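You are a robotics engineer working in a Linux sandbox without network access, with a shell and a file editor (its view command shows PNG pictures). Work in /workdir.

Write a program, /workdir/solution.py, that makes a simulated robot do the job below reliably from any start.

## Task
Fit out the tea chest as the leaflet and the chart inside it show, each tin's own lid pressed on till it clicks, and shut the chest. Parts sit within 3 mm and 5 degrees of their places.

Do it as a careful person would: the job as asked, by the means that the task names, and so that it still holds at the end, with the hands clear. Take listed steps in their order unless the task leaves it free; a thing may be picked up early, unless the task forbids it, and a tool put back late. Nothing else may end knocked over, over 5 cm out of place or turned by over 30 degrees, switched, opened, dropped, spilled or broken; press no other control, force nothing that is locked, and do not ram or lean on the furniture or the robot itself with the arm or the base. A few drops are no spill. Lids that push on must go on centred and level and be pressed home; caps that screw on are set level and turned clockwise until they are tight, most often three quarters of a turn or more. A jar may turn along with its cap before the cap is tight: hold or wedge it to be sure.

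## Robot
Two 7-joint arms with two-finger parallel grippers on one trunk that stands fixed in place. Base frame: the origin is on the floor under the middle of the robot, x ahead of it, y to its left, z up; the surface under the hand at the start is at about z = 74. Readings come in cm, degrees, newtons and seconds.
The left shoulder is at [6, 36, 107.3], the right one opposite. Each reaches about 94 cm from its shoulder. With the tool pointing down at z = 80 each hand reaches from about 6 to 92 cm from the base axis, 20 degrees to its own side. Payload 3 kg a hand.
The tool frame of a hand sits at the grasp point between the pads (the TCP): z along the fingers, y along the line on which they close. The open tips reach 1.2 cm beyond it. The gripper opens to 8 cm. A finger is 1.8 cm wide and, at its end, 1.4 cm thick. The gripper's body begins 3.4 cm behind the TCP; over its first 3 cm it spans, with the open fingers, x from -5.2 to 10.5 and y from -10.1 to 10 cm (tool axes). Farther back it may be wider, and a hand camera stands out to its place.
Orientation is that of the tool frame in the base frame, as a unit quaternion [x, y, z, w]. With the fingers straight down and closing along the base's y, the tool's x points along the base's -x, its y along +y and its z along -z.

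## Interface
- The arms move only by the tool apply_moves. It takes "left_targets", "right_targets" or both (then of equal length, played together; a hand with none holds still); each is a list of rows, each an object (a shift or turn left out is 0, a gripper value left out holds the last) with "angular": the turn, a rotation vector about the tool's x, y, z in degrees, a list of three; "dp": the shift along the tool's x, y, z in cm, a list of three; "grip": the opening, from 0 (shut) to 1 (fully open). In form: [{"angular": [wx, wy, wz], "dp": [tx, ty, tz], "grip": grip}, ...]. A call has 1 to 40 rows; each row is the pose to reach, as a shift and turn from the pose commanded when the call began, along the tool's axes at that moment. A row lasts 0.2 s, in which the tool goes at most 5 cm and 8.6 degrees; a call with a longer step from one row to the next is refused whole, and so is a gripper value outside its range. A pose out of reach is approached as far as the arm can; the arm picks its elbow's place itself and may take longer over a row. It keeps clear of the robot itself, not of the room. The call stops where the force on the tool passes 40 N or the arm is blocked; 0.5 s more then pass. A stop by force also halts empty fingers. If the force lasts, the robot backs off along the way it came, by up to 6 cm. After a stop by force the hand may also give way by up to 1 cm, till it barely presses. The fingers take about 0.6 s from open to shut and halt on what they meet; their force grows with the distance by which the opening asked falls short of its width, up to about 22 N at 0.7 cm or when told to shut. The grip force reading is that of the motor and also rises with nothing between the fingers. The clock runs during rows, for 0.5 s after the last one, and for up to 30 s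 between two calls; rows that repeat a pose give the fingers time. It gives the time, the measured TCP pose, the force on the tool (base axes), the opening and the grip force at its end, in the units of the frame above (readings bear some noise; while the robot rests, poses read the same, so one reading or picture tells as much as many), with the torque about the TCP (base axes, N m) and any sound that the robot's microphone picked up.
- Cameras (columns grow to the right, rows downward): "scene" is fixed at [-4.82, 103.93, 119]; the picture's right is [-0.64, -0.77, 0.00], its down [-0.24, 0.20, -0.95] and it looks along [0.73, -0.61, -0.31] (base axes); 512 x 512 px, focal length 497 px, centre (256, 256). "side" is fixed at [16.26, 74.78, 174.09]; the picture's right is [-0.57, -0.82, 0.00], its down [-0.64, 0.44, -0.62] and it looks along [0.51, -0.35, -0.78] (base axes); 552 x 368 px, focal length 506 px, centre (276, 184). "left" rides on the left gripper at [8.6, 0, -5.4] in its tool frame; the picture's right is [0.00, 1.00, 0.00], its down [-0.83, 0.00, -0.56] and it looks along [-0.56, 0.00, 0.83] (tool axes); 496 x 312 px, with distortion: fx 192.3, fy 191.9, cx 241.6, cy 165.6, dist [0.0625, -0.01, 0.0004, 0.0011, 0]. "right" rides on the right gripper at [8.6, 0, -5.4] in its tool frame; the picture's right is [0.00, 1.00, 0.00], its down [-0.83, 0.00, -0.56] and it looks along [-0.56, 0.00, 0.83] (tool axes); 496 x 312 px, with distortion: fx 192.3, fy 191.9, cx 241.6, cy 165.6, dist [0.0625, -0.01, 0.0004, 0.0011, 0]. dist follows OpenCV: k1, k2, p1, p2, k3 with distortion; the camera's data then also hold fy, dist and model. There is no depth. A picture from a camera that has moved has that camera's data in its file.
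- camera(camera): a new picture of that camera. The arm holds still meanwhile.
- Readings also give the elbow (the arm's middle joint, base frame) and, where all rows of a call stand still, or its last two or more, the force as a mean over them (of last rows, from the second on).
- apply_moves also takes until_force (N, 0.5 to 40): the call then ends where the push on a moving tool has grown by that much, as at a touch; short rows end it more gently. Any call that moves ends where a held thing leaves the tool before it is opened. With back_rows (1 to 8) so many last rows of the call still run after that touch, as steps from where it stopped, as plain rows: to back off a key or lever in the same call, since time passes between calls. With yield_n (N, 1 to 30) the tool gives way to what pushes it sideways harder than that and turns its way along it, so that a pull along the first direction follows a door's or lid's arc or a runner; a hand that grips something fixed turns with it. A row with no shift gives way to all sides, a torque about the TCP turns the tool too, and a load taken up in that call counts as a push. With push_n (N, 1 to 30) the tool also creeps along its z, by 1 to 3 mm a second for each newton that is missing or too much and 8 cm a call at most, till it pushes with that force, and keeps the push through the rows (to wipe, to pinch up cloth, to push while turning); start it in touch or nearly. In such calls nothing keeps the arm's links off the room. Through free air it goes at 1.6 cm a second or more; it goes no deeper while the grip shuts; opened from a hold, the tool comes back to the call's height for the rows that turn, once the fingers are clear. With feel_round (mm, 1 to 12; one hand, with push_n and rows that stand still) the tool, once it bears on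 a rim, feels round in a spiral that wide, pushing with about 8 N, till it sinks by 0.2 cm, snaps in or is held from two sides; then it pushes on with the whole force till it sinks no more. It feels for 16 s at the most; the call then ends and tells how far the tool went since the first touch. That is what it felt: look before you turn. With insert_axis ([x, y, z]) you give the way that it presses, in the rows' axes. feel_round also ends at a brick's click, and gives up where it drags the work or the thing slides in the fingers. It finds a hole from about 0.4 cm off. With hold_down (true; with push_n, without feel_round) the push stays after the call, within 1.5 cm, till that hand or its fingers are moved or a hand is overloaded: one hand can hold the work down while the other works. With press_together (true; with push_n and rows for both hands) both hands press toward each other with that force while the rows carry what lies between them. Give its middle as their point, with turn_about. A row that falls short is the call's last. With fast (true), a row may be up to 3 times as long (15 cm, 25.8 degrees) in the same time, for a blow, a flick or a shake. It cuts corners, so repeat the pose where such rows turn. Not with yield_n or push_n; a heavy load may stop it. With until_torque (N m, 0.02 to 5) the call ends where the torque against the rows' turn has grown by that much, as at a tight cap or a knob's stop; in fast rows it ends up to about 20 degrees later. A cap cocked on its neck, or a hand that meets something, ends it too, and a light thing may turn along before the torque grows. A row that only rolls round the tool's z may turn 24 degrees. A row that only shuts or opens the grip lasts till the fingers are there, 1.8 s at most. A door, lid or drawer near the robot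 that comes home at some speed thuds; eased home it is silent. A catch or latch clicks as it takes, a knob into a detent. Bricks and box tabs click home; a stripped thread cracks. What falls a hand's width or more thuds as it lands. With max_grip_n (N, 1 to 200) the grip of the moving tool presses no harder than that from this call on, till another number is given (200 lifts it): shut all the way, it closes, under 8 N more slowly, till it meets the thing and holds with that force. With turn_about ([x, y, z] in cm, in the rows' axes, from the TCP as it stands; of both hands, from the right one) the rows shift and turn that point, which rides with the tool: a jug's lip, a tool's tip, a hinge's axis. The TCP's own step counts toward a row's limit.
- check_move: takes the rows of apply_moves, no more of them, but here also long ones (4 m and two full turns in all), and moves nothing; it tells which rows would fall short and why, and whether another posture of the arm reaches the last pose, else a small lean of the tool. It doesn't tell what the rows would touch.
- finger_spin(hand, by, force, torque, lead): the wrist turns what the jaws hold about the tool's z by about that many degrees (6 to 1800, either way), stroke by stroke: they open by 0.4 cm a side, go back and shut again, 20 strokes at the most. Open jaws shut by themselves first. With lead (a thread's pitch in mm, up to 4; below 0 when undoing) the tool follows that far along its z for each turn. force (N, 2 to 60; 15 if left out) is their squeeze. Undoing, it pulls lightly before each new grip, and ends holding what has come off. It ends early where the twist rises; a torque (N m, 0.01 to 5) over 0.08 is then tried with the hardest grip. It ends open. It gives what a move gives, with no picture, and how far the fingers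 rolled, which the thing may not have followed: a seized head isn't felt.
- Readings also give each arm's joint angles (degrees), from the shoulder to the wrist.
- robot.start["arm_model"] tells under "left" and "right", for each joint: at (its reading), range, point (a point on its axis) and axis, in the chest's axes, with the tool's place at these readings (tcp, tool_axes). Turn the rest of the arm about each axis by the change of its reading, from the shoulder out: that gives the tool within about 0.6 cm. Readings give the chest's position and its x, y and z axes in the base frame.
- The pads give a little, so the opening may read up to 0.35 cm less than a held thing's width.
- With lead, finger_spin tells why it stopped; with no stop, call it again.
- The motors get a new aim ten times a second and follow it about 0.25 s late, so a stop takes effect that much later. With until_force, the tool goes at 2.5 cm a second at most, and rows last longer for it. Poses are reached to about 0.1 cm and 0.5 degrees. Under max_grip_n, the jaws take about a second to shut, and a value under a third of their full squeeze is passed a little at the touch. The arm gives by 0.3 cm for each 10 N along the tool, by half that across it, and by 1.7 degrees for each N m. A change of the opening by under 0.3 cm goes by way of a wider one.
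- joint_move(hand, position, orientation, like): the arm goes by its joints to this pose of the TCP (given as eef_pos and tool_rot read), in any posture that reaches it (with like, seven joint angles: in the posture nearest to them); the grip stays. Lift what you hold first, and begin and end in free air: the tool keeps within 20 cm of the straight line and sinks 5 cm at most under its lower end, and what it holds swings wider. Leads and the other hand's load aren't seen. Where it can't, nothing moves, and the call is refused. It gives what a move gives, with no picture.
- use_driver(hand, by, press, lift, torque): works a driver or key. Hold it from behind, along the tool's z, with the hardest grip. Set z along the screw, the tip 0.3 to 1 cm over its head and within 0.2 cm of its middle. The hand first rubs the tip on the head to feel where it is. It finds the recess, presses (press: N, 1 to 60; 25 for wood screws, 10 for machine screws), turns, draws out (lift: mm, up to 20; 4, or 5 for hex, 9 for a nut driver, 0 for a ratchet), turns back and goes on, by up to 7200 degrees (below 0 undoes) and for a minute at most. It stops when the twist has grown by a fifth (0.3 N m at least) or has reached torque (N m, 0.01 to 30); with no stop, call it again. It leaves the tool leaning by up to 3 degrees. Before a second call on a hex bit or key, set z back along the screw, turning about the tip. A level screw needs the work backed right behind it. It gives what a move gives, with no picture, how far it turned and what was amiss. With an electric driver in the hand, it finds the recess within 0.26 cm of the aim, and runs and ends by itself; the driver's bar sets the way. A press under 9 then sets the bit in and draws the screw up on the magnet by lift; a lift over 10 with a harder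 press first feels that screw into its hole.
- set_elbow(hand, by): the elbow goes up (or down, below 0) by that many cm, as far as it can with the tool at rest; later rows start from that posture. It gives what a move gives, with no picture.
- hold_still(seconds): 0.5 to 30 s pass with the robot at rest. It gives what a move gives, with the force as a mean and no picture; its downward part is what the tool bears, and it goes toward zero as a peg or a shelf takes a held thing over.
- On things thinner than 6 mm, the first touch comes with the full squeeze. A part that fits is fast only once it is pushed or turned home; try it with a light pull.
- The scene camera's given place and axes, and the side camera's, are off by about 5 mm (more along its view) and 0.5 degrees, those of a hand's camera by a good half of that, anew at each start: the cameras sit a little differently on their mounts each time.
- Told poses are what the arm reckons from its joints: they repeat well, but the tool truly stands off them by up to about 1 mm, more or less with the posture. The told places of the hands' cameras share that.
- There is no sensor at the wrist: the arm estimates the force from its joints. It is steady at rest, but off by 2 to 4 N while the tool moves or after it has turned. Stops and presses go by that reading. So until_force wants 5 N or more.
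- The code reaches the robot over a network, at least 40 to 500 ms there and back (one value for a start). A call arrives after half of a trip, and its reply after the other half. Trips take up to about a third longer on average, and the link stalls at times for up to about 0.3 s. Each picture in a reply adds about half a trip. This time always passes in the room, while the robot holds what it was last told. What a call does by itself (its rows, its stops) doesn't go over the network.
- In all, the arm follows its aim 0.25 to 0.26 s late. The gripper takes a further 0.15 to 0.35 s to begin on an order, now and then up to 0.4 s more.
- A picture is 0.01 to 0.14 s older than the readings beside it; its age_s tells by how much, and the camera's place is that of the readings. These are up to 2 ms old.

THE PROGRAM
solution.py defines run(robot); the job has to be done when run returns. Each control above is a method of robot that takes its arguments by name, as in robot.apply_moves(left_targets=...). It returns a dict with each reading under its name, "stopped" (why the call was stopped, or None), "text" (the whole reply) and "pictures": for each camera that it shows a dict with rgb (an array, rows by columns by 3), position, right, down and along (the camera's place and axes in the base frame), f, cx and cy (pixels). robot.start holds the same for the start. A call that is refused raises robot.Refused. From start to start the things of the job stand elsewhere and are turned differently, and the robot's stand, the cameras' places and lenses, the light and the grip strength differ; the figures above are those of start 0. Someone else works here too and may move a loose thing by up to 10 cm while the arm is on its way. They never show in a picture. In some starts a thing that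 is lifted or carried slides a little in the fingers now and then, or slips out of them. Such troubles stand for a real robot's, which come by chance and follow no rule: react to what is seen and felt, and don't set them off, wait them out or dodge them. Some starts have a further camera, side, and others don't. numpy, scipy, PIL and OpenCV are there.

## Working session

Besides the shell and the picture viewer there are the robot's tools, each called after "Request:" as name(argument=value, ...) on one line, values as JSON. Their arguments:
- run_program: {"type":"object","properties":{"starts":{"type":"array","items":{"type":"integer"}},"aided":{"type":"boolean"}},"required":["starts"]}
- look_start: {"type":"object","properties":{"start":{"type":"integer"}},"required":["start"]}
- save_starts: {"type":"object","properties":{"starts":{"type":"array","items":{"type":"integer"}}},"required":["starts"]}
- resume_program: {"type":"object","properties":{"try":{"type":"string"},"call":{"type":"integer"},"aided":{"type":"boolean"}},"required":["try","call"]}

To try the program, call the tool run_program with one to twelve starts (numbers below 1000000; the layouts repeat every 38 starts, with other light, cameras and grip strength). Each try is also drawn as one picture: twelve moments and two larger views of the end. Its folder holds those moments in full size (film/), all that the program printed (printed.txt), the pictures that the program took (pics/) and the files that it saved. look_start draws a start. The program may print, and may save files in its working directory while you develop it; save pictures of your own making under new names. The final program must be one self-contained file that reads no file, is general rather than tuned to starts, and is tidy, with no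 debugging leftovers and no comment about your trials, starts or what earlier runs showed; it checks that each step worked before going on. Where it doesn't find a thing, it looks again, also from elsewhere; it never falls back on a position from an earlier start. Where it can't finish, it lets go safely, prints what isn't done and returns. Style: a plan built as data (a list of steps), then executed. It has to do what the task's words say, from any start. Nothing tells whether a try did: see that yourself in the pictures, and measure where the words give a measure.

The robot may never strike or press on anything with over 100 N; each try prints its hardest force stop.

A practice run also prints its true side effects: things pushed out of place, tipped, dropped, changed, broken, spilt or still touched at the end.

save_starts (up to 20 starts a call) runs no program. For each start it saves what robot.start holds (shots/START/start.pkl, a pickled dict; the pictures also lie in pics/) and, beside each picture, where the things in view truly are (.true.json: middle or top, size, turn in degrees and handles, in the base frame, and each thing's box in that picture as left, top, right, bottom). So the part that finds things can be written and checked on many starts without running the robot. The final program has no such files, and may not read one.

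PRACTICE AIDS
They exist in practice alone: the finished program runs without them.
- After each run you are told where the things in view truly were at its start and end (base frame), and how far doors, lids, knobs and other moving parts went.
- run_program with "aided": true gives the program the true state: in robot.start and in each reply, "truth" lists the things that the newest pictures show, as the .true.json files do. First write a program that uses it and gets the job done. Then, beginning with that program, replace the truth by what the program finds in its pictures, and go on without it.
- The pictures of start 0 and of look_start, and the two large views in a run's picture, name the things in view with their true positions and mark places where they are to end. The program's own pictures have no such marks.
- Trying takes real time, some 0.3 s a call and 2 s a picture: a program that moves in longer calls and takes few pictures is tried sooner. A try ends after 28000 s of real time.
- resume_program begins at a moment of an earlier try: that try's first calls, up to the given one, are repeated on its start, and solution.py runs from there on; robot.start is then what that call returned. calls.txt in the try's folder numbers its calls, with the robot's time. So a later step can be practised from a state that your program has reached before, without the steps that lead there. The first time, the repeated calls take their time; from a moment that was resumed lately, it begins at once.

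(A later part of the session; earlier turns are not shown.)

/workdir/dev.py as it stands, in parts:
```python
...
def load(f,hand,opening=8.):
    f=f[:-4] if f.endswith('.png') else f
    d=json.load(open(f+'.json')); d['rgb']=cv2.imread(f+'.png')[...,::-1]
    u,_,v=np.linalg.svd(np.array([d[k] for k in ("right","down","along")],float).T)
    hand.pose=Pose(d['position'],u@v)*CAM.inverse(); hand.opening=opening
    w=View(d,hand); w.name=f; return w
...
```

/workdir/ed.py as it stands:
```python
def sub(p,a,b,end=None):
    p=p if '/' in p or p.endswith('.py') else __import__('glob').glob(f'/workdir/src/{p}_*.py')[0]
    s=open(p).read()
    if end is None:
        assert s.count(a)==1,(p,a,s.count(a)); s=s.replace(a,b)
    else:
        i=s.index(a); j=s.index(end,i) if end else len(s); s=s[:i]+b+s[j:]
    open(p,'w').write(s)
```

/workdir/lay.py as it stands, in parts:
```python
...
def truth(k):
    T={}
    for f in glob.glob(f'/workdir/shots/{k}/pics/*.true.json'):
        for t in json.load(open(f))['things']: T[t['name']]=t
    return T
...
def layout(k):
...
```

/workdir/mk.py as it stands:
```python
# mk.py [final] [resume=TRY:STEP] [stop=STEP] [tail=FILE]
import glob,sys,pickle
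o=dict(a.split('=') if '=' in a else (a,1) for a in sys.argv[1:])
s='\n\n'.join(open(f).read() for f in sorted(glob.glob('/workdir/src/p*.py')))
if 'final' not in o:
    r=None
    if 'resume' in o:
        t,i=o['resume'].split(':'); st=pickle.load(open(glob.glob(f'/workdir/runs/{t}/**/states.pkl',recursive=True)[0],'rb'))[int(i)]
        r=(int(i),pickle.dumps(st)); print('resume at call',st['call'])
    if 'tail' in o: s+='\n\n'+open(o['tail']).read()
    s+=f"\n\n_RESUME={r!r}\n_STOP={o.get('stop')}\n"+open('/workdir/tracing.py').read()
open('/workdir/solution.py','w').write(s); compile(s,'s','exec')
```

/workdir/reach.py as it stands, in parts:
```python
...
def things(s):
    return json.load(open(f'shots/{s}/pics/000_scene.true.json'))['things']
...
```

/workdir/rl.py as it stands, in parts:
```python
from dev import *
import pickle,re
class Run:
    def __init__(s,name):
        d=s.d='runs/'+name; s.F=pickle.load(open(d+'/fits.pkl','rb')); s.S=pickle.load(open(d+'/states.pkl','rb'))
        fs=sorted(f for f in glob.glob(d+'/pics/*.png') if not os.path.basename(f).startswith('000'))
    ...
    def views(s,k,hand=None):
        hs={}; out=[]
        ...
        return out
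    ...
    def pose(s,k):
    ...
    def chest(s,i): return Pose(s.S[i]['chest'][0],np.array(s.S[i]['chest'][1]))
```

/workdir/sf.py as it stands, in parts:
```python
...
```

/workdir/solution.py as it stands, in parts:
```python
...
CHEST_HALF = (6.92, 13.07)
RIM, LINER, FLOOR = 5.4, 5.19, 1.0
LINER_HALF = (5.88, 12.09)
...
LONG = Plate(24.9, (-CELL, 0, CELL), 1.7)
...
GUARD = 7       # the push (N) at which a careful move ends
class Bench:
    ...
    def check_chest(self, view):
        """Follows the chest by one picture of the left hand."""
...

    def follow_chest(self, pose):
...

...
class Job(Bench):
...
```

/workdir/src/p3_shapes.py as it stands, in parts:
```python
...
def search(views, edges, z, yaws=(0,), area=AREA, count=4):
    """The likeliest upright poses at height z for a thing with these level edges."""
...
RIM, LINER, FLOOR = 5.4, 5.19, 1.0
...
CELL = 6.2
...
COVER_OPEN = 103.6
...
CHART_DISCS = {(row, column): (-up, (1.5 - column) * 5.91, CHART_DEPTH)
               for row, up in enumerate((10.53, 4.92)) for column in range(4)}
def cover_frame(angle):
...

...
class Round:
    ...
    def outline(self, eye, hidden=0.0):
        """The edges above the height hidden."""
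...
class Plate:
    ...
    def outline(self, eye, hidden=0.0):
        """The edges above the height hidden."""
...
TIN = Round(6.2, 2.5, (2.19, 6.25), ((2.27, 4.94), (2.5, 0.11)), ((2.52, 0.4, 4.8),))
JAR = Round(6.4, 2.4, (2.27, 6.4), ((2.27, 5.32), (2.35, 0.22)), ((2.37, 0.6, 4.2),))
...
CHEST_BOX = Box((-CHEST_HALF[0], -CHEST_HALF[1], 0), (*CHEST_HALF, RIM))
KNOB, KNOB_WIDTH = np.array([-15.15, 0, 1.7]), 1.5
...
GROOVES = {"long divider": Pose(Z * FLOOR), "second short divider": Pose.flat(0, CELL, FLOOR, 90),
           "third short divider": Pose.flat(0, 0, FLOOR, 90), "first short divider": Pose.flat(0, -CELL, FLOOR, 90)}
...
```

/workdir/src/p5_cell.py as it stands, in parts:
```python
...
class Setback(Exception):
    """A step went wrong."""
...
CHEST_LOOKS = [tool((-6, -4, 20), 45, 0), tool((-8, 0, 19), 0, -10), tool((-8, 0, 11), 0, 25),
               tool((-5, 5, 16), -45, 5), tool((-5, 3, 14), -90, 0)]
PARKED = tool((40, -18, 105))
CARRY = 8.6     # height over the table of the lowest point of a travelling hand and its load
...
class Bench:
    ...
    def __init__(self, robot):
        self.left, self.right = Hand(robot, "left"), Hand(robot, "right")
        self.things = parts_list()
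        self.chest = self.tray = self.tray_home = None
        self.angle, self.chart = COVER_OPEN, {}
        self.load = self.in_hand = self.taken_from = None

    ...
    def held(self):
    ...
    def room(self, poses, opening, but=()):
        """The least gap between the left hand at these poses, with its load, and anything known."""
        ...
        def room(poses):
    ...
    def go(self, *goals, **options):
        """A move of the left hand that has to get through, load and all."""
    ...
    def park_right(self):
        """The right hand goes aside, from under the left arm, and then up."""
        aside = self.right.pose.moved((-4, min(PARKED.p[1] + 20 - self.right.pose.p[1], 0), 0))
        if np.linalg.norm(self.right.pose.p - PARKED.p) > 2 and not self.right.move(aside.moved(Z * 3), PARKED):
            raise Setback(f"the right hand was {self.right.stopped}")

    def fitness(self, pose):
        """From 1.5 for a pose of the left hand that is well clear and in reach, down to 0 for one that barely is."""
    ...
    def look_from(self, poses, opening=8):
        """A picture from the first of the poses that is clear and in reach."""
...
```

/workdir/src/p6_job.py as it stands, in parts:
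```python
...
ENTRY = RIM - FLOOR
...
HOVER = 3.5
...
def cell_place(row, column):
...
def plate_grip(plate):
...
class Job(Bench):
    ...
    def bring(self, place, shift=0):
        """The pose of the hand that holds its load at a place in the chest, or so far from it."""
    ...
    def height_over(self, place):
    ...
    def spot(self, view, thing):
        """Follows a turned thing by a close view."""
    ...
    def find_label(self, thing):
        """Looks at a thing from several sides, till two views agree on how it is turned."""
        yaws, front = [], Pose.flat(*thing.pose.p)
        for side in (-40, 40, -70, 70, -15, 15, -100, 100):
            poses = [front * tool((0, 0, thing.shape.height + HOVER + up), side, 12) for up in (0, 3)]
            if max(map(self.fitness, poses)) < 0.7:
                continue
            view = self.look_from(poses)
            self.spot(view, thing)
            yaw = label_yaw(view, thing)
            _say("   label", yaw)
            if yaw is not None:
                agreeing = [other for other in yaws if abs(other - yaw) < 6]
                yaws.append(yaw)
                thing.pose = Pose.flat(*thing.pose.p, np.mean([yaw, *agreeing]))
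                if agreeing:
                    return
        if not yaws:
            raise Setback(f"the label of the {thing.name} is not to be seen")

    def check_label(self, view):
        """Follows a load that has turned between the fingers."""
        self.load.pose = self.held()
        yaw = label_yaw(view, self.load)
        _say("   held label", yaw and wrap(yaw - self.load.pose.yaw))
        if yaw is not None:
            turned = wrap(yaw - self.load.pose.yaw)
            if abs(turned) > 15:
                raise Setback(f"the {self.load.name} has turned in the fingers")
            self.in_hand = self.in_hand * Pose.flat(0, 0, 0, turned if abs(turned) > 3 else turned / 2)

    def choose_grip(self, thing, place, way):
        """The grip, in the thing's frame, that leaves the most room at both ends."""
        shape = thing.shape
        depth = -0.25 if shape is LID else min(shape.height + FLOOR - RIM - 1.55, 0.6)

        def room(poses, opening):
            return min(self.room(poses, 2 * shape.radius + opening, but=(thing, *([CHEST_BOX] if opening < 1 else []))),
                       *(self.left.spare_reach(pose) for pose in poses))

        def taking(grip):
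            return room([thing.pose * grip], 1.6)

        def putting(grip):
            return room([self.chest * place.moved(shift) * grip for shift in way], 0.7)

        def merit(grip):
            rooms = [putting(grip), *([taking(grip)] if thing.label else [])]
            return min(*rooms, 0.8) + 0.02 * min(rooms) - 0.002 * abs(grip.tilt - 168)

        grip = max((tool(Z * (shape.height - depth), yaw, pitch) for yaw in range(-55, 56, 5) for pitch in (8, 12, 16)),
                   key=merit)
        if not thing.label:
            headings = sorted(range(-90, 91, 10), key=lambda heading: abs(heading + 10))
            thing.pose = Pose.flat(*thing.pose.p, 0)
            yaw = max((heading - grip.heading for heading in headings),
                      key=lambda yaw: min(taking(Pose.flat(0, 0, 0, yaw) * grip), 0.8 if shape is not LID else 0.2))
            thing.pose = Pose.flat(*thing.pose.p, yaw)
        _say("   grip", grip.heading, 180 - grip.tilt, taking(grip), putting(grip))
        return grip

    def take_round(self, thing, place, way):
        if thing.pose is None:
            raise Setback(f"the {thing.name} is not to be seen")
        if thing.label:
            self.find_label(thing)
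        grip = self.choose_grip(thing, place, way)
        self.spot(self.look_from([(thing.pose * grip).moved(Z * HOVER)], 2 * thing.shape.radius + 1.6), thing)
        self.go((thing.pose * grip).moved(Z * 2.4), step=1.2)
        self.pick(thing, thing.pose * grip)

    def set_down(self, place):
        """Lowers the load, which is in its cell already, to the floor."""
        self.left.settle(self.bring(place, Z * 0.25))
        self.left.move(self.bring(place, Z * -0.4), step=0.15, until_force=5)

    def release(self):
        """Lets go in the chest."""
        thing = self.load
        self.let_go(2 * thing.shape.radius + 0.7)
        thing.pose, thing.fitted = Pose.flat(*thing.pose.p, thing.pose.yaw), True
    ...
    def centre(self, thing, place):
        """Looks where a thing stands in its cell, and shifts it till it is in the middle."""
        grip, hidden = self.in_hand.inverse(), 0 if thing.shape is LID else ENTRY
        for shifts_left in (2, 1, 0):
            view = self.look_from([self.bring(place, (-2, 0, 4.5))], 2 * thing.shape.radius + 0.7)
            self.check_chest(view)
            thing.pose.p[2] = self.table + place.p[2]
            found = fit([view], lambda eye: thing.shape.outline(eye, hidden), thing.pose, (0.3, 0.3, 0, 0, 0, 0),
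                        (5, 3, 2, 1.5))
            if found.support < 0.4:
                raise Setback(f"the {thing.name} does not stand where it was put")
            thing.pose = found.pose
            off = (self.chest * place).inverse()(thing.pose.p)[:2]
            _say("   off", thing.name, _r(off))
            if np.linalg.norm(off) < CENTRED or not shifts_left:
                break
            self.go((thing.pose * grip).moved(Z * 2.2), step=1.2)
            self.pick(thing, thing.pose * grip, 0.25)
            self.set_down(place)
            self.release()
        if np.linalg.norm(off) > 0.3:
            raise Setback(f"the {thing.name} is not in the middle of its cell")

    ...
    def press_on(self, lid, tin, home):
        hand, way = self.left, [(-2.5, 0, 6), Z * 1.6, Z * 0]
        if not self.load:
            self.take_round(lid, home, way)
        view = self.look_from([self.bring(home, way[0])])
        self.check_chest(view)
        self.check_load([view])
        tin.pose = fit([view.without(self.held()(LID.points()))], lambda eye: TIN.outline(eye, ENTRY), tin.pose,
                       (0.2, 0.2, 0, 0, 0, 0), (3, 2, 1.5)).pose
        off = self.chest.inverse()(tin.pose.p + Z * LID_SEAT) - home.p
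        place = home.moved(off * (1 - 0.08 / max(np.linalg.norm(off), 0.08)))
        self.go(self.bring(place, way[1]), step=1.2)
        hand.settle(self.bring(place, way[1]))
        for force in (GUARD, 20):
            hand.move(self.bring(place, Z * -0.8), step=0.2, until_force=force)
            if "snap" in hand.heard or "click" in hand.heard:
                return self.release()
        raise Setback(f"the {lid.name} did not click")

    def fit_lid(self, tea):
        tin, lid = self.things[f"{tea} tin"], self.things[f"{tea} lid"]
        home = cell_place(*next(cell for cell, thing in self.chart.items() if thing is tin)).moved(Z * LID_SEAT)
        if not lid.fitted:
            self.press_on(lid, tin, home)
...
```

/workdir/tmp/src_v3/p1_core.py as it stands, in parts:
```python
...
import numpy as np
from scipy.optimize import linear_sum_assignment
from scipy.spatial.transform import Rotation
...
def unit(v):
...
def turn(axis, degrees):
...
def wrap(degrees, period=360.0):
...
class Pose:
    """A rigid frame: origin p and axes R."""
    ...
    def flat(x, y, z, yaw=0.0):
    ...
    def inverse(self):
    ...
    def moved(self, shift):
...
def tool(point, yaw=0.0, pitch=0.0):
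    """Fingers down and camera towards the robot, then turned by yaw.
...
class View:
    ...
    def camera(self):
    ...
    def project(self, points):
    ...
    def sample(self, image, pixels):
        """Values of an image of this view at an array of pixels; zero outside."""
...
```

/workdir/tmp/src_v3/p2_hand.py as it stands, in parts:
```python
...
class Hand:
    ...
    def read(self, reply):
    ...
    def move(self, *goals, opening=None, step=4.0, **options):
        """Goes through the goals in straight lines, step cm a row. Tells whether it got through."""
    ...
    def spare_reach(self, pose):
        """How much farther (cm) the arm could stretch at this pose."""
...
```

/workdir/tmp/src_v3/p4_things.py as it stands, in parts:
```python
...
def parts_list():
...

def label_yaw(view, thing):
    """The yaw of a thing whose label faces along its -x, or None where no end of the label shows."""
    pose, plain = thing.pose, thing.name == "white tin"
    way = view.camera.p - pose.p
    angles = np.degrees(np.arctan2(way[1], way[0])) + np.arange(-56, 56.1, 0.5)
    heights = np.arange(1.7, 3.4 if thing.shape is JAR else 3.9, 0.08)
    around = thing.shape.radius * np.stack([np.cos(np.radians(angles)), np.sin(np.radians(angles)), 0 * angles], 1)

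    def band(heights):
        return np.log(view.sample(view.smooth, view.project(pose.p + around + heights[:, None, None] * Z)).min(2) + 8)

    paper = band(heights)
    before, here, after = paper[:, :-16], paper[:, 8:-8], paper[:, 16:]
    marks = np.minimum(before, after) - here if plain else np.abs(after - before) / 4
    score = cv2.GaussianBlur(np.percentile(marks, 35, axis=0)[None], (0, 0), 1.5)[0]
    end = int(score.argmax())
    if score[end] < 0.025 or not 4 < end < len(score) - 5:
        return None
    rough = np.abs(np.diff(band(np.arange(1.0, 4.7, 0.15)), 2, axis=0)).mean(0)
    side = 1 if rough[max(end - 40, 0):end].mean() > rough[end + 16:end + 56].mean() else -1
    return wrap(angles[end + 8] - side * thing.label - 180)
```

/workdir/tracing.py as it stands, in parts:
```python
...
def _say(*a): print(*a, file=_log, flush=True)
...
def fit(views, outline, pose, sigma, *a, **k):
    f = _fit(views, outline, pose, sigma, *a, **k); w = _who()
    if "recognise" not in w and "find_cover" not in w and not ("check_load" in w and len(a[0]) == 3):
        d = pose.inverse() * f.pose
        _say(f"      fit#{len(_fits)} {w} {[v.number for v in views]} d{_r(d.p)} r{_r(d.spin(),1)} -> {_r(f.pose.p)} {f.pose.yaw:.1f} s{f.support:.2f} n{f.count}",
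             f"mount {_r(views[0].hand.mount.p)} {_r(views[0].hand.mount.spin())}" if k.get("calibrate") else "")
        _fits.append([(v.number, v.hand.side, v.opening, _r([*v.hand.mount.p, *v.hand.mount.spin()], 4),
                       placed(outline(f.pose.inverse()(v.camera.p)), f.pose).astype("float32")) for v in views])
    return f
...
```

View /workdir/tmp/a.png

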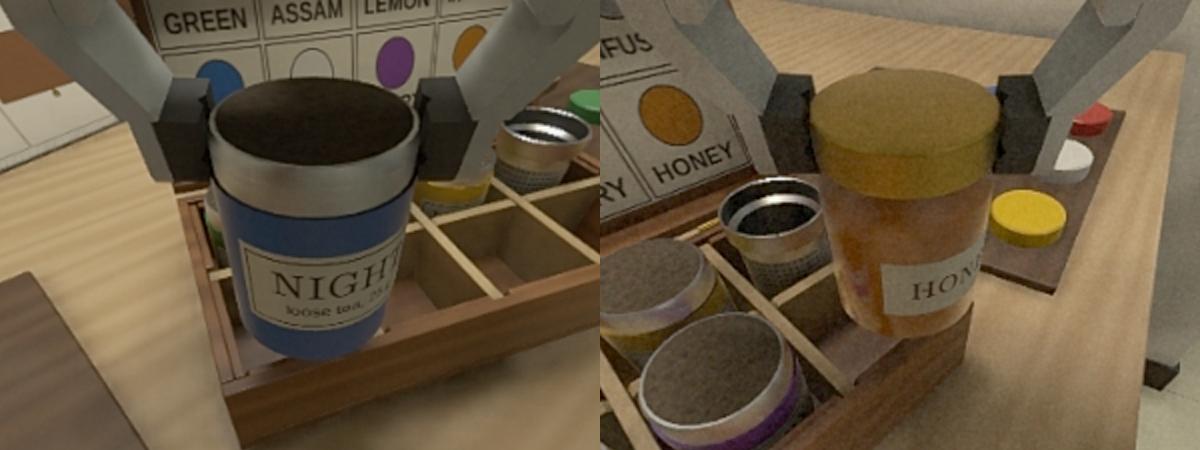

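```bash
cd /workdir; grep -h "probe .* lid" runs/021_start23/log.txt runs/021_start37/log.txt | cut -c1-75; sed -n '/=== step 19 /,/=== step 20 /p' runs/021_start37/log.txt | grep -v "survey\|<sweep" | cut -c1-170 | sed 's/<fit_lid//' | sed -n '9,34p'; K=$(grep -B2 "does not stand" runs/021_start37/log.txt | grep -o "fit#[0-9]* centre" | grep -o "[0-9]*"); python sf.py 021_start37 2 1 f$K;  python -c "
import cv2,numpy as np
a=cv2.imread('tmp/a.png')[:450,150:850]; s=[cv2.resize(cv2.imread(f'runs/021_start{k}/pics/000_scene.png'),(450,450)) for k in (13,23)]
cv2.imwrite('tmp/a.png',np.hstack([a,*s]))"
```

```text
   probe green lid [3.04, 9.27, 6.21] [0.11, 0.08, -0.02] 0.5
   probe red lid [3.14, 3.01, 6.2] [0.02, -0.04, -0.01] 0.4222222222222222
   probe yellow lid [2.97, -3.03, 6.37] [0.25, -0.09, -0.05] 0.595744680851
   probe blue lid [-3.11, 9.28, 6.21] [0.08, -0.02, -0.02] 0.58333333333333
   probe white lid [-3.16, 3.13, 6.26] [0.12, -0.05, -0.02] 0.62
   probe purple lid [-3.15, -3.14, 6.28] [0.03, -0.08, -0.01] 0.625
   probe purple lid [-3.1, -3.16, 6.17] [-0.03, -0.12, 0.01] 0.489795918367
   probe green lid [2.98, 9.3, 6.26] [0.14, 0.15, -0.03] 0.6666666666666666
   probe red lid [3.17, 3.05, 6.23] [0.09, 0.05, -0.03] 0.43478260869565216
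   probe yellow lid [3.12, -2.99, 6.23] [0.08, 0.01, -0.02] 0.4468085106382
   probe blue lid [-3.01, 9.45, 6.24] [-0.09, 0.11, 0.02] 0.52
   probe blue lid [-3.1, 9.34, 6.21] [-0.01, 0.05, 0.0] 0.5510204081632653
   probe white lid [-3.28, 2.78, 6.22] [-0.08, -0.36, 0.02] 0.5294117647058
   probe white lid [-3.12, 3.04, 6.2] [-0.0, -0.01, 0.0] 0.5531914893617021
   probe purple lid [-3.17, -3.07, 6.25] [0.09, -0.04, -0.02] 0.54166666666
376 l grip<pick<take_round n1  p[62.2, -4.5, 76.6] c[-12.49, -34.62, 2.57] h-10 F[0.1, -0.3, -0.9] w5.09   
377 l pick<take_round<press_on n3  p[62.2, -4.5, 78.6] c[-12.49, -34.61, 4.56] h-10 F[-0.8, -0.9, -2.6] w5.09   
378 l travel<look_from<press_on n12  p[71.0, 32.7, 87.9] c[-5.53, 2.96, 13.87] h-48 F[0.1, -3.2, 1.3] w5.09   
379 l look look_from<press_on
      fit#162 check_chest<press_on [379] d[-0.04, 0.03, 0.03] r[0.0, 0.0, 0.0] -> [76.32, 29.46, 74.02] -2.8 s0.87 n181 
      fit#163 check_load<press_on [379] d[-0.01, -0.0, -0.0] r[0.0, 0.1, -0.0] -> [70.94, 32.72, 88.0] 132.4 s0.76 n29 
   in hand [0.04, 0.01, -0.15] [0.1, -0.8, -0.0] 0.76 29
      fit#164 press_on [379] d[0.01, -0.05, 0.0] r[0.0, 0.0, 0.0] -> [73.48, 32.65, 74.99] -2.6 s0.71 n35 
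380 l press_on n5  p[73.4, 32.6, 83.4] c[-3.13, 3.02, 9.36] h-48 F[0.0, -0.6, 1.6] w5.09   
381 l settle<press_on n1  p[73.4, 32.7, 83.5] c[-3.04, 3.11, 9.48] h-48 F[0.0, -1.2, 0.9] w5.09   
382 l settle<press_on n1  p[73.5, 32.6, 83.4] c[-3.0, 3.03, 9.39] h-48 F[0.0, -1.4, 1.0] w5.09   
383 l press_on n12 {'until_force': 7} p[73.4, 32.6, 81.8] c[-3.04, 3.03, 7.82] h-48 F[1.0, -0.3, 0.7] w5.09  stopped in row 11 (left hand): F ['heard: snap']
384 l grip<let_go<release n1  p[73.4, 32.6, 81.8] c[-3.04, 3.02, 7.81] h-48 F[1.2, -0.3, 0.4] w5.97   
385 l look release<press_on
   probe white lid [-3.28, 2.78, 6.22] [-0.08, -0.36, 0.02] 0.5294117647058824
386 l release<press_on n5  p[73.4, 32.6, 83.7] c[-3.03, 3.01, 9.74] h-48 F[0.6, -0.4, -0.8] w5.97   
387 l travel<look_from<centre n2  p[71.4, 32.7, 86.4] c[-5.12, 3.03, 12.39] h-48 F[1.8, -0.3, 1.0] w5.97   
388 l look look_from<centre
      fit#165 check_chest<centre [388] d[0.01, -0.08, 0.03] r[0.0, 0.0, -0.1] -> [76.33, 29.38, 74.02] -2.9 s0.89 n186 
      fit#166 centre [388] d[-0.06, -0.16, 0.0] r[0.0, 0.0, 0.0] -> [73.33, 32.47, 80.19] -3.0 s0.39 n24 
!!! setback the white lid does not stand where it was put
    cpu 0.7
389 l get_clear<stand_back<recover n5  p[71.4, 32.8, 90.3] c[-5.05, 3.13, 16.33] h-48 F[0.3, 1.1, -0.6] w5.97   
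=== step 19 after call 405: press the white lid on
406 l travel<look_from<centre n9  p[71.7, 32.7, 86.1] c[-4.83, 3.03, 12.13] h-48 F[0.2, -0.1, 0.1] w5.97   
407 l look look_from<centre
```

View /workdir/tmp/a.png

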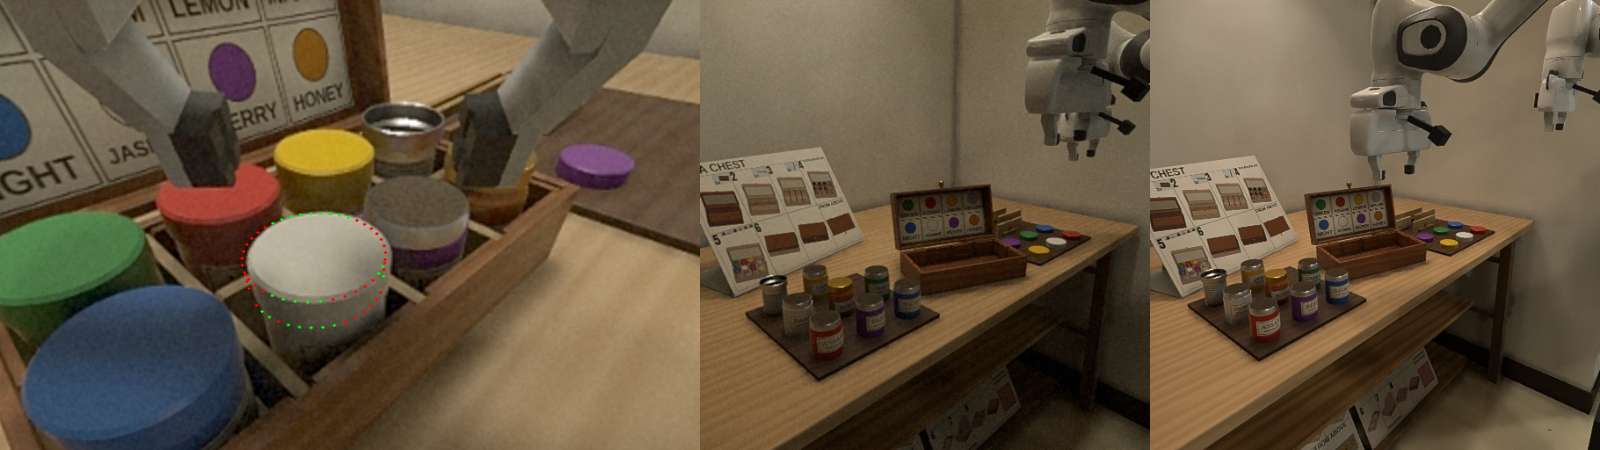

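```bash
cd /workdir; cat >> src/p4_things.py <<'EOF'


def label_turn(shape, before, now):
    """By how much the label has gone round between two sightings, each a view and the pose of the thing in it.
    Also tells how alike the two are."""
    eye = now[1].inverse()(now[0].camera.p)

    def wall(view, pose, reach, rise):
        angles = np.arctan2(eye[1], eye[0]) + np.radians(np.arange(-reach, reach + 0.1, 0.5))
        around = shape.radius * np.stack([np.cos(angles), np.sin(angles), 0 * angles], 1)
        points = pose(around + np.arange(2.6 - rise, 2.6 + rise, 0.05)[:, None, None] * Z)
        band = np.log(view.sample(view.smooth, view.project(points)).min(2) + 8)
        return band - cv2.blur(band, (31, 1))

    scores = cv2.matchTemplate(wall(*now, 55, 1.4), wall(*before, 35, 1.1), cv2.TM_CCOEFF_NORMED).max(0)
    return scores.argmax() / 2 - 20, scores.max()
EOF
cat > t19.py <<'EOF'
from rl import *
def pose_of(E,shape):
    pass
for name in ('021_start13','021_start23','021_start37'):
    r=Run(name); row=[]
    for i,l in enumerate(r.L):
        if 'stand<spot<take_round' in l: ks=int(re.search(r'fit#(\d+)',l).group(1))
        if 'fit#' in l and 'check_load' in l: kl=int(re.search(r'fit#(\d+)',l).group(1))
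        if l.startswith('==='): step=int(l.split()[2])
        if 'held label' in l:
            shape=JAR if step==14 else TIN
            def frame(E):
                top=E[:40,:3].astype(float); c=top.mean(0); x=unit(top[0]-c); y=unit(top[10]-c); z=np.cross(x,y)
                return Pose(c-z*shape.top[1],np.array([x,y,z]).T)
            a=(r.views(ks)[0],frame(r.F[ks][0][4])); b=(r.views(kl)[0],frame(r.F[kl][0][4]))
            t,s=label_turn(shape,a,b); row.append(f'{t:.1f}/{s:.2f}(was {float(l.split()[-1]):.1f})')
    print(name,*row)
EOF
python t19.py
```

```text
021_start13 1.0/0.90(was 1.3) -0.5/0.94(was 0.1) 0.0/0.93(was -0.3) 0.5/0.91(was 12.0) 0.0/0.92(was -0.4) 0.5/0.89(was -0.8) 0.0/0.86(was 0.4)
021_start23 -0.5/0.88(was 0.4) -0.5/0.92(was -1.9) 0.5/0.87(was 0.5) 1.0/0.91(was 1.6) 0.5/0.87(was 1.4) 1.0/0.89(was 0.7) 0.5/0.83(was -120.9) 1.0/0.79(was 2.6)
021_start37 0.0/0.88(was 0.4) 0.0/0.92(was -0.4) 0.5/0.87(was -1.0) -0.5/0.92(was -1.0) -0.5/0.88(was 0.0) -0.5/0.88(was -1.6) 0.5/0.83(was 1.8)
```

```bash
cd /workdir; python - <<'EOF'
from ed import sub
sub('p1','from scipy.optimize','from scipy.ndimage import median_filter\nfrom scipy.optimize')
sub('p4','def label_yaw(view, thing):','''def unrolled(view, pose, radius, angles, heights):
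    """How pale the wall of a turned thing is, by height and by angle in its own frame."""
    around = radius * np.stack([np.cos(np.radians(angles)), np.sin(np.radians(angles)), 0 * angles], 1)
    return np.log(view.sample(view.smooth, view.project(pose(around + heights[:, None, None] * Z))).min(2) + 8)


def bearing(view, pose):
    return np.degrees(np.arctan2(*pose.inverse()(view.camera.p)[1::-1]))


def label_yaw(view, thing):
    """The yaw of a thing whose label faces along its -x, or None where no end of the label shows.
    On the white tin only the label's printed frame stands out, and the print tells which end that is."""
    pose, shape, plain = Pose(thing.pose.p), thing.shape, thing.name == "white tin"
    angles = bearing(view, pose) + np.arange(-56, 56.1, 0.5)
    paper = unrolled(view, pose, shape.radius, angles, np.arange(1.7, 3.4 if shape is JAR else 3.9, 0.08))
    paper = paper if plain else median_filter(paper, (1, 15))
    before, here, after = paper[:, :-16], paper[:, 8:-8], paper[:, 16:]
    marks = np.minimum(before, after) - here if plain else np.abs(after - before) / 4
    score = cv2.GaussianBlur(np.percentile(marks, 35, axis=0)[None], (0, 0), 1.5)[0]
    end = int(score.argmax())
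    if score[end] < (0.025 if plain else 0.06) or not 4 < end < len(score) - 5:
        return None
    side = np.sign(np.median(before[:, end] - after[:, end]))
    if plain:
        rough = np.abs(np.diff(unrolled(view, pose, shape.radius, angles, np.arange(1.0, 4.7, 0.15)), 2, axis=0))
        side = np.sign(rough[:, max(end - 40, 0):end].mean() - rough[:, end + 16:end + 56].mean())
    return wrap(angles[end + 8] - side * thing.label - 180)


def label_turn(shape, before, now):
    """By how much a label has gone round between two sightings, each a view and the pose of the thing in it.
    Also tells how alike the two are."""

    def wall(view, pose, reach, rise):
        band = unrolled(view, pose, shape.radius, bearing(*now) + np.arange(-reach, reach + 0.1, 0.5),
                        np.arange(2.6 - rise, 2.6 + rise, 0.05))
        return band - cv2.blur(band, (31, 1))

    scores = cv2.matchTemplate(wall(*now, 55, 1.4), wall(*before, 35, 1.1), cv2.TM_CCOEFF_NORMED).max(0)
    return scores.argmax() / 2 - 20, scores.max()
''','')
EOF
cat > t20.py <<'EOF'
from rl import *
T=parts_list(); names=['green tin','red tin','yellow tin',None,'blue tin','white tin','purple tin','honey jar']
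for name in ('018_start8','018_start28','021_start13','021_start23','021_start37'):
    r=Run(name); rows={}
    for i,l in enumerate(r.L):
        if l.startswith('==='): step=int(l.split()[2])
        if 'fit#' in l and 7<=step<=14 and names[step-7] and (('stand<spot' in l and 'stand<spot' not in r.L[i+1]) or 'check_load' in l):
            k=int(re.search(r'fit#(\d+)',l).group(1)); t=T[names[step-7]]; E=r.F[k][0][4]
            top=E[:40,:3].astype(float); c=top.mean(0); x=unit(top[0]-c); t.pose=Pose(c-Z*t.shape.top[1])
            y=label_yaw(r.views(k)[0],t)
            if y is not None and 'check_load' in l: y=wrap(y-np.degrees(np.arctan2(x[1],x[0])))
            rows.setdefault(step,[]).append(('H' if 'check_load' in l else '')+('-' if y is None else f'{y:.1f}'))
    print(name,' | '.join(' '.join(v) for v in rows.values()))
EOF
python t20.py; python t19.py
```

```text
018_start8 -14.5 -16.5 - H0.8 | 2.0 -0.6 2.4 H2.9 | 15.9 13.7 14.2 H0.1 | -15.1 -15.4 - H0.7 | 0.2 -0.4 0.5 H1.2 | 16.3 12.5 15.5 H3.8 | -0.8 -0.2 -0.1 H2.7
018_start28 -14.8 -15.6 -15.8 H0.1 | 1.7 -0.4 1.9 H2.2 | 14.9 14.3 13.9 7.4 6.4 6.6 H1.0 | -16.3 -15.2 -16.5 H-0.5 | 0.8 0.3 0.1 H0.1 | 15.2 13.5 14.0 H1.4 | -0.8 0.1 -0.1 H1.5
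021_start13 -12.5 -17.5 -14.4 H3.2 | 3.0 -1.5 3.1 H1.8 | 16.5 14.7 15.6 H0.6 | -13.8 -16.4 - H- | 0.4 0.1 0.6 H0.2 | 16.6 14.5 16.1 H3.0 | 0.5 0.0 0.9 H-0.2
021_start23 - -14.2 -20.9 -18.7 H-3.3 | 2.8 -1.2 -1.3 H-2.1 | 15.9 14.2 14.4 H2.5 | -13.5 -16.9 -16.2 H5.2 | 0.3 0.1 0.6 H0.8 | 15.9 14.6 15.7 H3.6 | 0.0 -0.5 -0.1 H2.0 H2.1
021_start37 -7.8 -11.8 -8.8 H0.9 | 8.6 5.4 8.1 H2.6 | 23.2 20.2 20.2 H1.7 | -9.3 -10.5 - H- | 6.1 5.6 6.3 H0.1 | 22.1 21.7 21.8 H2.0 | 6.1 6.1 6.5 H1.1
021_start13 1.0/0.90(was 1.3) -0.5/0.94(was 0.1) 0.0/0.93(was -0.3) 0.5/0.91(was 12.0) 0.0/0.92(was -0.4) 0.5/0.89(was -0.8) 0.0/0.86(was 0.4)
021_start23 -0.5/0.88(was 0.4) -0.5/0.92(was -1.9) 0.5/0.87(was 0.5) 1.0/0.91(was 1.6) 0.5/0.87(was 1.4) 1.0/0.89(was 0.7) 0.5/0.83(was -120.9) 1.0/0.79(was 2.6)
021_start37 0.0/0.88(was 0.4) 0.0/0.92(was -0.4) 0.5/0.87(was -1.0) -0.5/0.92(was -1.0) -0.5/0.88(was 0.0) -0.5/0.88(was -1.6) 0.5/0.83(was 1.8)
```

```bash
cd /workdir; python - <<'EOF'
from ed import sub
sub('p1','from scipy.ndimage import median_filter\n','')
sub('p4','''    angles = bearing(view, pose) + np.arange(-56, 56.1, 0.5)
''','''    angles = bearing(view, pose) + np.arange(-60, 60.1, 0.5)
    paper = unrolled(view, pose, shape.radius, angles, np.arange(1.7, 3.4 if shape is JAR else 3.9, 0.08))
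    at = [paper[:, k:k + len(angles) - 32] for k in range(0, 33, 8)]
    if plain:
        marks = [np.minimum(at[1], at[3]) - at[2]]
    else:
        marks = [(at[3] - np.maximum(at[0], at[1])) / 4, (at[1] - np.maximum(at[3], at[4])) / 4]
    scores = cv2.GaussianBlur(np.percentile(marks, 35, axis=1), (13, 1), 1.5)
    falling, end = np.unravel_index(scores.argmax(), scores.shape)
    if scores.max() < 0.025 or not 4 < end < scores.shape[1] - 5:
        return None
    if plain:
        rough = np.abs(np.diff(unrolled(view, pose, shape.radius, angles, np.arange(1.0, 4.7, 0.15)), 2, axis=0))
        falling = rough[:, max(end - 32, 0):end + 8].mean() > rough[:, end + 24:end + 64].mean()
    return wrap(angles[end + 16] - (thing.label if falling else -thing.label) - 180)


''','def label_turn')
EOF
python t20.py
```

```text
018_start8 -14.0 -15.5 -14.6 H0.8 | 1.0 -0.1 0.9 H0.9 | 15.4 13.7 14.2 H-0.4 | -14.6 -13.9 - H0.2 | 0.2 -0.4 0.5 H1.2 | 13.8 14.0 14.0 H1.3 | -0.8 -0.2 -0.1 H3.7
018_start28 -14.8 -14.6 -15.8 H0.1 | 1.7 0.1 1.4 H0.7 | 15.4 13.8 13.9 7.4 6.4 6.6 H0.0 | -15.3 -14.2 -16.0 H0.0 | 0.8 0.3 0.1 H0.1 | 13.7 14.0 13.5 H-0.6 | -0.3 0.1 -0.1 H3.0
021_start13 -14.0 -15.0 -14.4 H4.7 | 1.0 -0.0 1.1 H-0.7 | 15.5 14.2 14.6 H-0.9 | -15.3 -14.4 -15.1 H- | 0.4 0.1 0.6 H0.2 | 14.1 14.5 14.1 H0.5 | 1.0 -0.5 0.9 H1.3
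021_start23 - -13.2 -18.4 -17.7 H-0.8 | 0.8 -0.2 -0.3 H0.4 | 15.4 14.2 14.4 H1.0 | -14.5 -14.9 -15.7 H3.2 | 0.3 0.1 0.6 H0.8 | 13.9 14.6 14.2 H1.1 | 0.5 -1.0 0.4 H3.5 H3.6
021_start37 -7.8 -9.8 -8.8 H0.9 | 6.6 5.9 6.6 H0.1 | 21.2 19.7 19.2 H0.2 | -9.3 -8.5 -9.6 H-1.1 | 6.1 5.6 6.3 H0.1 | 19.6 21.2 19.8 H-1.0 | 6.1 6.1 6.5 H2.1
```

```bash
cd /workdir; python - <<'EOF'
from ed import sub
sub('p5','PARKED = tool((40, -18, 105))','PARKED = tool((38, -38, 105))')
sub('p5','min(PARKED.p[1] + 20 - self.right.pose.p[1], 0)','min(2 - self.right.pose.p[1], 0)')
sub('p5','self.load = self.in_hand = self.taken_from = None','self.load = self.in_hand = self.taken_from = self.sighting = None')
sub('p6','''                agreeing = [other for other in yaws if abs(other - yaw) < 6]
                yaws.append(yaw)
                thing.pose = Pose.flat(*thing.pose.p, np.mean([yaw, *agreeing]))
                if agreeing:
                    return
        if not yaws:
            raise Setback(f"the label of the {thing.name} is not to be seen")
''','''                agreeing = [other for other in yaws if abs(other - yaw) < 3.5]
                yaws.append(yaw)
                if agreeing:
                    yaws = [yaw, *agreeing]
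                    break
        if not yaws:
            raise Setback(f"the label of the {thing.name} is not to be seen")
        thing.pose = Pose.flat(*thing.pose.p, np.median(yaws))
''')
sub('p6','    def check_label(self, view):','''    def check_label(self, view):
        """Follows a load that has turned between the fingers."""
        turned, likeness = label_turn(self.load.shape, self.sighting, (view, self.held()))
        _say("   held label", turned, likeness)
        if likeness < 0.5 or abs(turned) > 15:
            raise Setback(f"the {self.load.name} has turned in the fingers")
        if abs(turned) > 1:
            self.in_hand = self.in_hand * Pose.flat(0, 0, 0, turned)

''','    def choose_grip')
sub('p6','''        self.spot(self.look_from([(thing.pose * grip).moved(Z * HOVER)], 2 * thing.shape.radius + 1.6), thing)
''','''        view = self.look_from([(thing.pose * grip).moved(Z * HOVER)], 2 * thing.shape.radius + 1.6)
        self.spot(view, thing)
        self.sighting = view, thing.pose
''')
sub('p6','''        self.left.move(self.bring(place, Z * -0.4), step=0.15, until_force=5)

    def release(self):
        """Lets go in the chest."""
        thing = self.load
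''','''        self.left.move(self.bring(place, Z * -0.4), step=0.15, until_force=5)
        thing = self.load
''')
sub('p6','''"""Lowers the load, which is in its cell already, to the floor."""''','''"""Lowers the load, which is in its cell already, to the floor and lets go."""''')
sub('p6','''            self.set_down(place)
            self.release()
        if np''','''            self.set_down(place)
        if np''')
sub('p6','''        self.set_down(place)
        self.release()
''','''        self.set_down(place)
''')
sub('p6','''            found = fit([view], lambda eye: thing.shape.outline(eye, hidden), thing.pose, (0.3, 0.3, 0, 0, 0, 0),
                        (5, 3, 2, 1.5))
''','''            guesses = [thing.pose, *(thing.pose.moved(turn(Z, yaw) @ X * 0.35) for yaw in range(0, 360, 60))]
            found = max((fit([view], lambda eye: thing.shape.outline(eye, hidden), guess, (0.3, 0.3, 0, 0, 0, 0),
                             (4, 3, 2, 1.5)) for guess in guesses), key=lambda found: found.count)
''')
sub('p6','''            if "snap" in hand.heard or "click" in hand.heard:
                return self.release()
        raise Setback(f"the {lid.name} did not click")
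''','''            if "snap" in hand.heard or "click" in hand.heard:
                break
        else:
            raise Setback(f"the {lid.name} did not click")
        lid.fitted, self.in_hand = True, hand.pose.inverse() * self.held().moved(Z * -self.height_over(home))
        self.go(hand.pose.moved(Z * 0.3), step=0.3)
        self.set_down(home)
''')
sub('tracing.py','''"find_cover" not in w and''','''"find_cover" not in w and not (w.startswith("centre") and f.support < 0.5) and''')
EOF
cat lay.py; cat t10.py | head -40
```

```text
from dev import *
def _say(*a): pass
import builtins; builtins._say=_say; builtins._r=lambda *a:None
import pickle
def truth(k):
    T={}
    for f in glob.glob(f'/workdir/shots/{k}/pics/*.true.json'):
        for t in json.load(open(f))['things']: T[t['name']]=t
    return T
class R:
    def __init__(s,k): s.start=pickle.load(open(f'/workdir/shots/{k}/start.pkl','rb')); s.start.setdefault('stopped',None); s.start.setdefault('text','')
def layout(k):
    T=truth(k); j=Job(R(k)); c=T['tea chest']; l=T['long divider']
    j.chest=Pose.flat(*c['centre'][:2],74,c['yaw']+90)
    j.tray=j.tray_home=Pose.flat(*l['centre'][:2],74,l['yaw']+90)*Pose((-13.73,0,0))
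    for n,p in HOLDERS.items(): j.things[n].pose=j.tray*Pose((*p,TRAY_TOP))
    for n,t in j.things.items():
        key={'infuser':'tea infuser','honey jar':'small honey jar'}.get(n,n.replace(' tin',' tea tin').replace(' lid',' tin lid'))
        if key in T and 'divider' not in n: t.pose=Pose.flat(*T[key]['centre'][:2],74.9,T[key]['yaw']+90)
    return j
from lay import *
import time
class Stop(Exception): pass
for k in range(38):
    j=layout(k); G=[]
    j.slide_tray=lambda g:G.append(g)
    j.draw_tray(); g=G[0]
    edge=np.vstack([j.tray.moved((g.p-j.tray.p)*f)(rectangle(*TRAY_HALF,0.5)[:,:3]) for f in np.linspace(0,1,10)])
    gap=CHEST_BOX.gap(j.chest.inverse()(edge)).min()
    d=(g.p-j.tray.p)[:2]
    looks=[round(j.fitness(j.chest*p),1) for p in CHEST_LOOKS]+[round(min(j.fitness(p) for p in SURVEY+LOW_SURVEY),1)]
    j.follow_tray(g)
    pl=[t for t in j.things.values() if isinstance(t.shape,Plate)]
    r=min(j.room([t.pose*plate_grip(t.shape)],2.8,[t]) for t in pl)
    f=min(max(j.fitness(t.pose*tool((-4,y,z),-40,10)) for y,z in ((4,12),(1,12),(4,18))) for t in pl)
    print(k,d,'gap %.1f room %.1f look %.1f'%(gap,r,f),*looks)
```

```bash
cd /workdir; python - <<'EOF'
from ed import sub
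sub('p6','''        lid.fitted, self.in_hand = True, hand.pose.inverse() * self.held().moved(Z * -self.height_over(home))
''','''        seated = Pose((*self.held().p[:2], self.table + home.p[2]), self.chest.R)
        lid.fitted, self.in_hand = True, hand.pose.inverse() * seated
''')
EOF
cat > t21.py <<'EOF'
from lay import *
cells=dict(zip(CHART_DISCS,['green tin','red tin','yellow tin','infuser','blue tin','white tin','purple tin','honey jar']))
for x in (60,68,76,79,82,85):
  for yaw in (-33,0,33):
    j=layout(0); j.chest=Pose.flat(x,27,74,yaw); S=j.left.spare_reach
    looks=min(j.fitness(j.chest*p) for p in CHEST_LOOKS)
    div=min(S(j.chest*p.moved(Z*z)*plate_grip(j.things[n].shape)) for n,p in GROOVES.items() for z in (0,5))
    watch=min(j.right.spare_reach(j.chest*p) for p in (tool((-15,-6,11),15,28),tool((-7,CELL-17,11),65,28)))
    it=[]
    for c,n in cells.items():
        t=j.things[n]; place=cell_place(*c); way=[(-3,0,CARRY-FLOOR),Z*(ENTRY+.6),Z*2,Z*0]
        g=j.choose_grip(t,place,way); P=[j.chest*place.moved(s)*g for s in way]
        it.append(min(min(map(S,P)),j.room(P,5.7,(t,CHEST_BOX)))); t.pose,t.fitted=j.chest*place,True
    knob=S(j.chest*tool(cover_frame(COVER_OPEN)(KNOB-(0.45,0,0.5)),0,20).moved(Z*3))
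    print(x,yaw,'looks %.1f div %.1f watch %.1f knob %.1f'%(looks,div,watch,knob),np.round(it,1))
EOF
python t21.py; python - <<'EOF'
exec(open('/workdir/lay.py').read())
print(sorted((round(truth(k)['tea chest']['centre'][0]),round(truth(k)['tea chest']['centre'][1]),round(truth(k)['tea chest']['yaw']+90)) for k in range(38)))
EOF
```

```text
60 -33 looks 1.5 div 21.4 watch 4.9 knob 19.9 [1.3 0.5 0.5 0.5 1.7 0.8 0.8 0.8]
60 0 looks 1.5 div 25.1 watch 17.1 knob 19.6 [0.8 0.5 0.5 0.5 1.7 0.8 0.8 0.8]
60 33 looks 1.5 div 24.4 watch 10.9 knob 20.8 [1.4 0.5 0.5 0.5 0.7 0.8 0.8 0.8]
68 -33 looks 1.5 div 13.5 watch 1.5 knob 12.1 [1.3 0.5 0.5 0.5 1.7 0.8 0.8 0.8]
68 0 looks 1.5 div 17.3 watch 11.8 knob 11.7 [1.3 0.5 0.5 0.5 1.7 0.8 0.8 0.8]
68 33 looks 1.5 div 17.0 watch 4.4 knob 12.9 [-0.   0.5  0.5  0.5  1.7  0.8  0.8  0.8]
76 -33 looks 1.5 div 5.6 watch -2.7 knob 4.3 [1.3 0.5 0.5 0.5 1.7 0.8 0.8 0.8]
76 0 looks 1.5 div 9.4 watch 5.6 knob 3.8 [1.3 0.5 0.5 0.5 1.7 0.8 0.8 0.8]
76 33 looks 1.5 div 9.4 watch -2.4 knob 5.0 [1.3 0.5 0.5 0.5 1.7 0.8 0.8 0.8]
79 -33 looks 1.5 div 2.6 watch -4.3 knob 1.4 [1.3 0.5 0.5 0.5 1.7 0.8 0.8 0.8]
79 0 looks 1.5 div 6.4 watch 3.3 knob 0.9 [1.3 0.5 0.5 0.5 1.7 0.8 0.8 0.8]
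79 33 looks 1.5 div 6.5 watch -5.0 knob 2.0 [1.3 0.5 0.5 0.5 1.7 0.8 0.8 0.8]
82 -33 looks 1.5 div -0.4 watch -6.1 knob -1.6 [1.1 0.5 0.5 0.5 1.7 0.8 0.8 0.8]
82 0 looks 1.5 div 3.4 watch 0.8 knob -2.1 [1.3 0.5 0.5 0.5 1.7 0.8 0.8 0.8]
82 33 looks 1.5 div 3.7 watch -7.6 knob -0.9 [ 1.3  0.5  0.5 -0.2  1.7  0.8  0.8  0.8]
85 -33 looks 1.5 div -3.4 watch -7.9 knob -4.6 [-1.9  0.3  0.5  0.5  1.1  0.8  0.8  0.8]
85 0 looks 1.5 div 0.4 watch -1.7 knob -5.1 [1.3 0.5 0.5 0.2 1.7 0.8 0.8 0.8]
85 33 looks 1.5 div 0.8 watch -10.2 knob -3.9 [ 1.3  0.5  0.5 -3.1  1.7  0.8  0.8  0.6]
[(68, 26, 10), (68, 28, -2), (68, 28, 16), (69, 27, -23), (69, 27, -5), (69, 28, -13), (69, 28, 0), (69, 29, -8), (69, 29, 2), (69, 29, 4), (70, 26, -5), (70, 28, -15), (70, 28, 1), (70, 28, 3), (70, 29, -5), (70, 29, 11), (71, 28, -10), (71, 28, 2), (72, 27, -15), (72, 27, 3), (72, 28, -10), (72, 28, 0), (73, 28, -18), (74, 27, -3), (74, 28, 1), (74, 28, 12), (74, 28, 13), (74, 30, -2), (74, 30, 11), (75, 26, 23), (75, 28, 2), (75, 28, 14), (75, 29, -7), (75, 30, -1), (75, 30, 5), (76, 25, 17), (76, 28, 5), (76, 29, -3)]
```

```bash
cd /workdir; python - <<'EOF'
from ed import sub
sub('p6','''    # ---- the tray
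''','''    def draw_chest(self):
        """Where the chest stands at the end of the arm's reach, draws it a little nearer by its front wall."""
        hand, grip = self.left, tool((-(CHEST_HALF[0] + LINER_HALF[0]) / 2, 0, RIM - 0.4), -90, 15)
        if hand.spare_reach(self.chest * Pose(Z * FLOOR) * plate_grip(LONG)) > 4:
            return
        self.check_chest(self.look_from([(self.chest * grip).moved(Z * HOVER)], 3.5))
        self.go(self.chest * grip, step=0.5, until_force=GUARD)
        hand.grip(0)
        drawn = self.chest * Pose(X * -4.5)
        hand.move(drawn * grip, step=0.5)
        hand.grip(3.5)
        self.follow_chest(drawn)
        self.check_chest(self.look_from([self.chest * CHEST_LOOKS[1]]))

    # ---- the tray
''')
sub('p6','''        def grip(angle):
            pitch = np.interp(angle, (0, COVER_OPEN), (40, 20))
            return self.chest * tool(cover_frame(angle)(KNOB - (0.45, 0, 0.5)), 0, pitch)

''','''        def grip(angle):
            knob = cover_frame(angle)(KNOB - (0.45, 0, 0.5))
            poses = [self.chest * tool(knob, 0, pitch)
                     for pitch in np.linspace(np.interp(angle, (0, COVER_OPEN), (40, 20)), 40, 21)]
            return max(poses, key=lambda pose: min(hand.spare_reach(pose), REACH_KEPT))

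''')
sub('p6','''CENTRED = 0.17
''','''CENTRED = 0.17
REACH_KEPT = 2.0
''')
sub('p9','''    ("draw the tray of dividers within reach",''','''    ("have the chest within reach", Job.draw_chest, ()),
    ("draw the tray of dividers within reach",''')
EOF
python mk.py; sed -i 's/plate_grip(LONG)) > 4:/plate_grip(LONG)) > 14:/; s/^REACH_KEPT = 2.0/REACH_KEPT = 12.0/' solution.py
```

```text
(no output)
```

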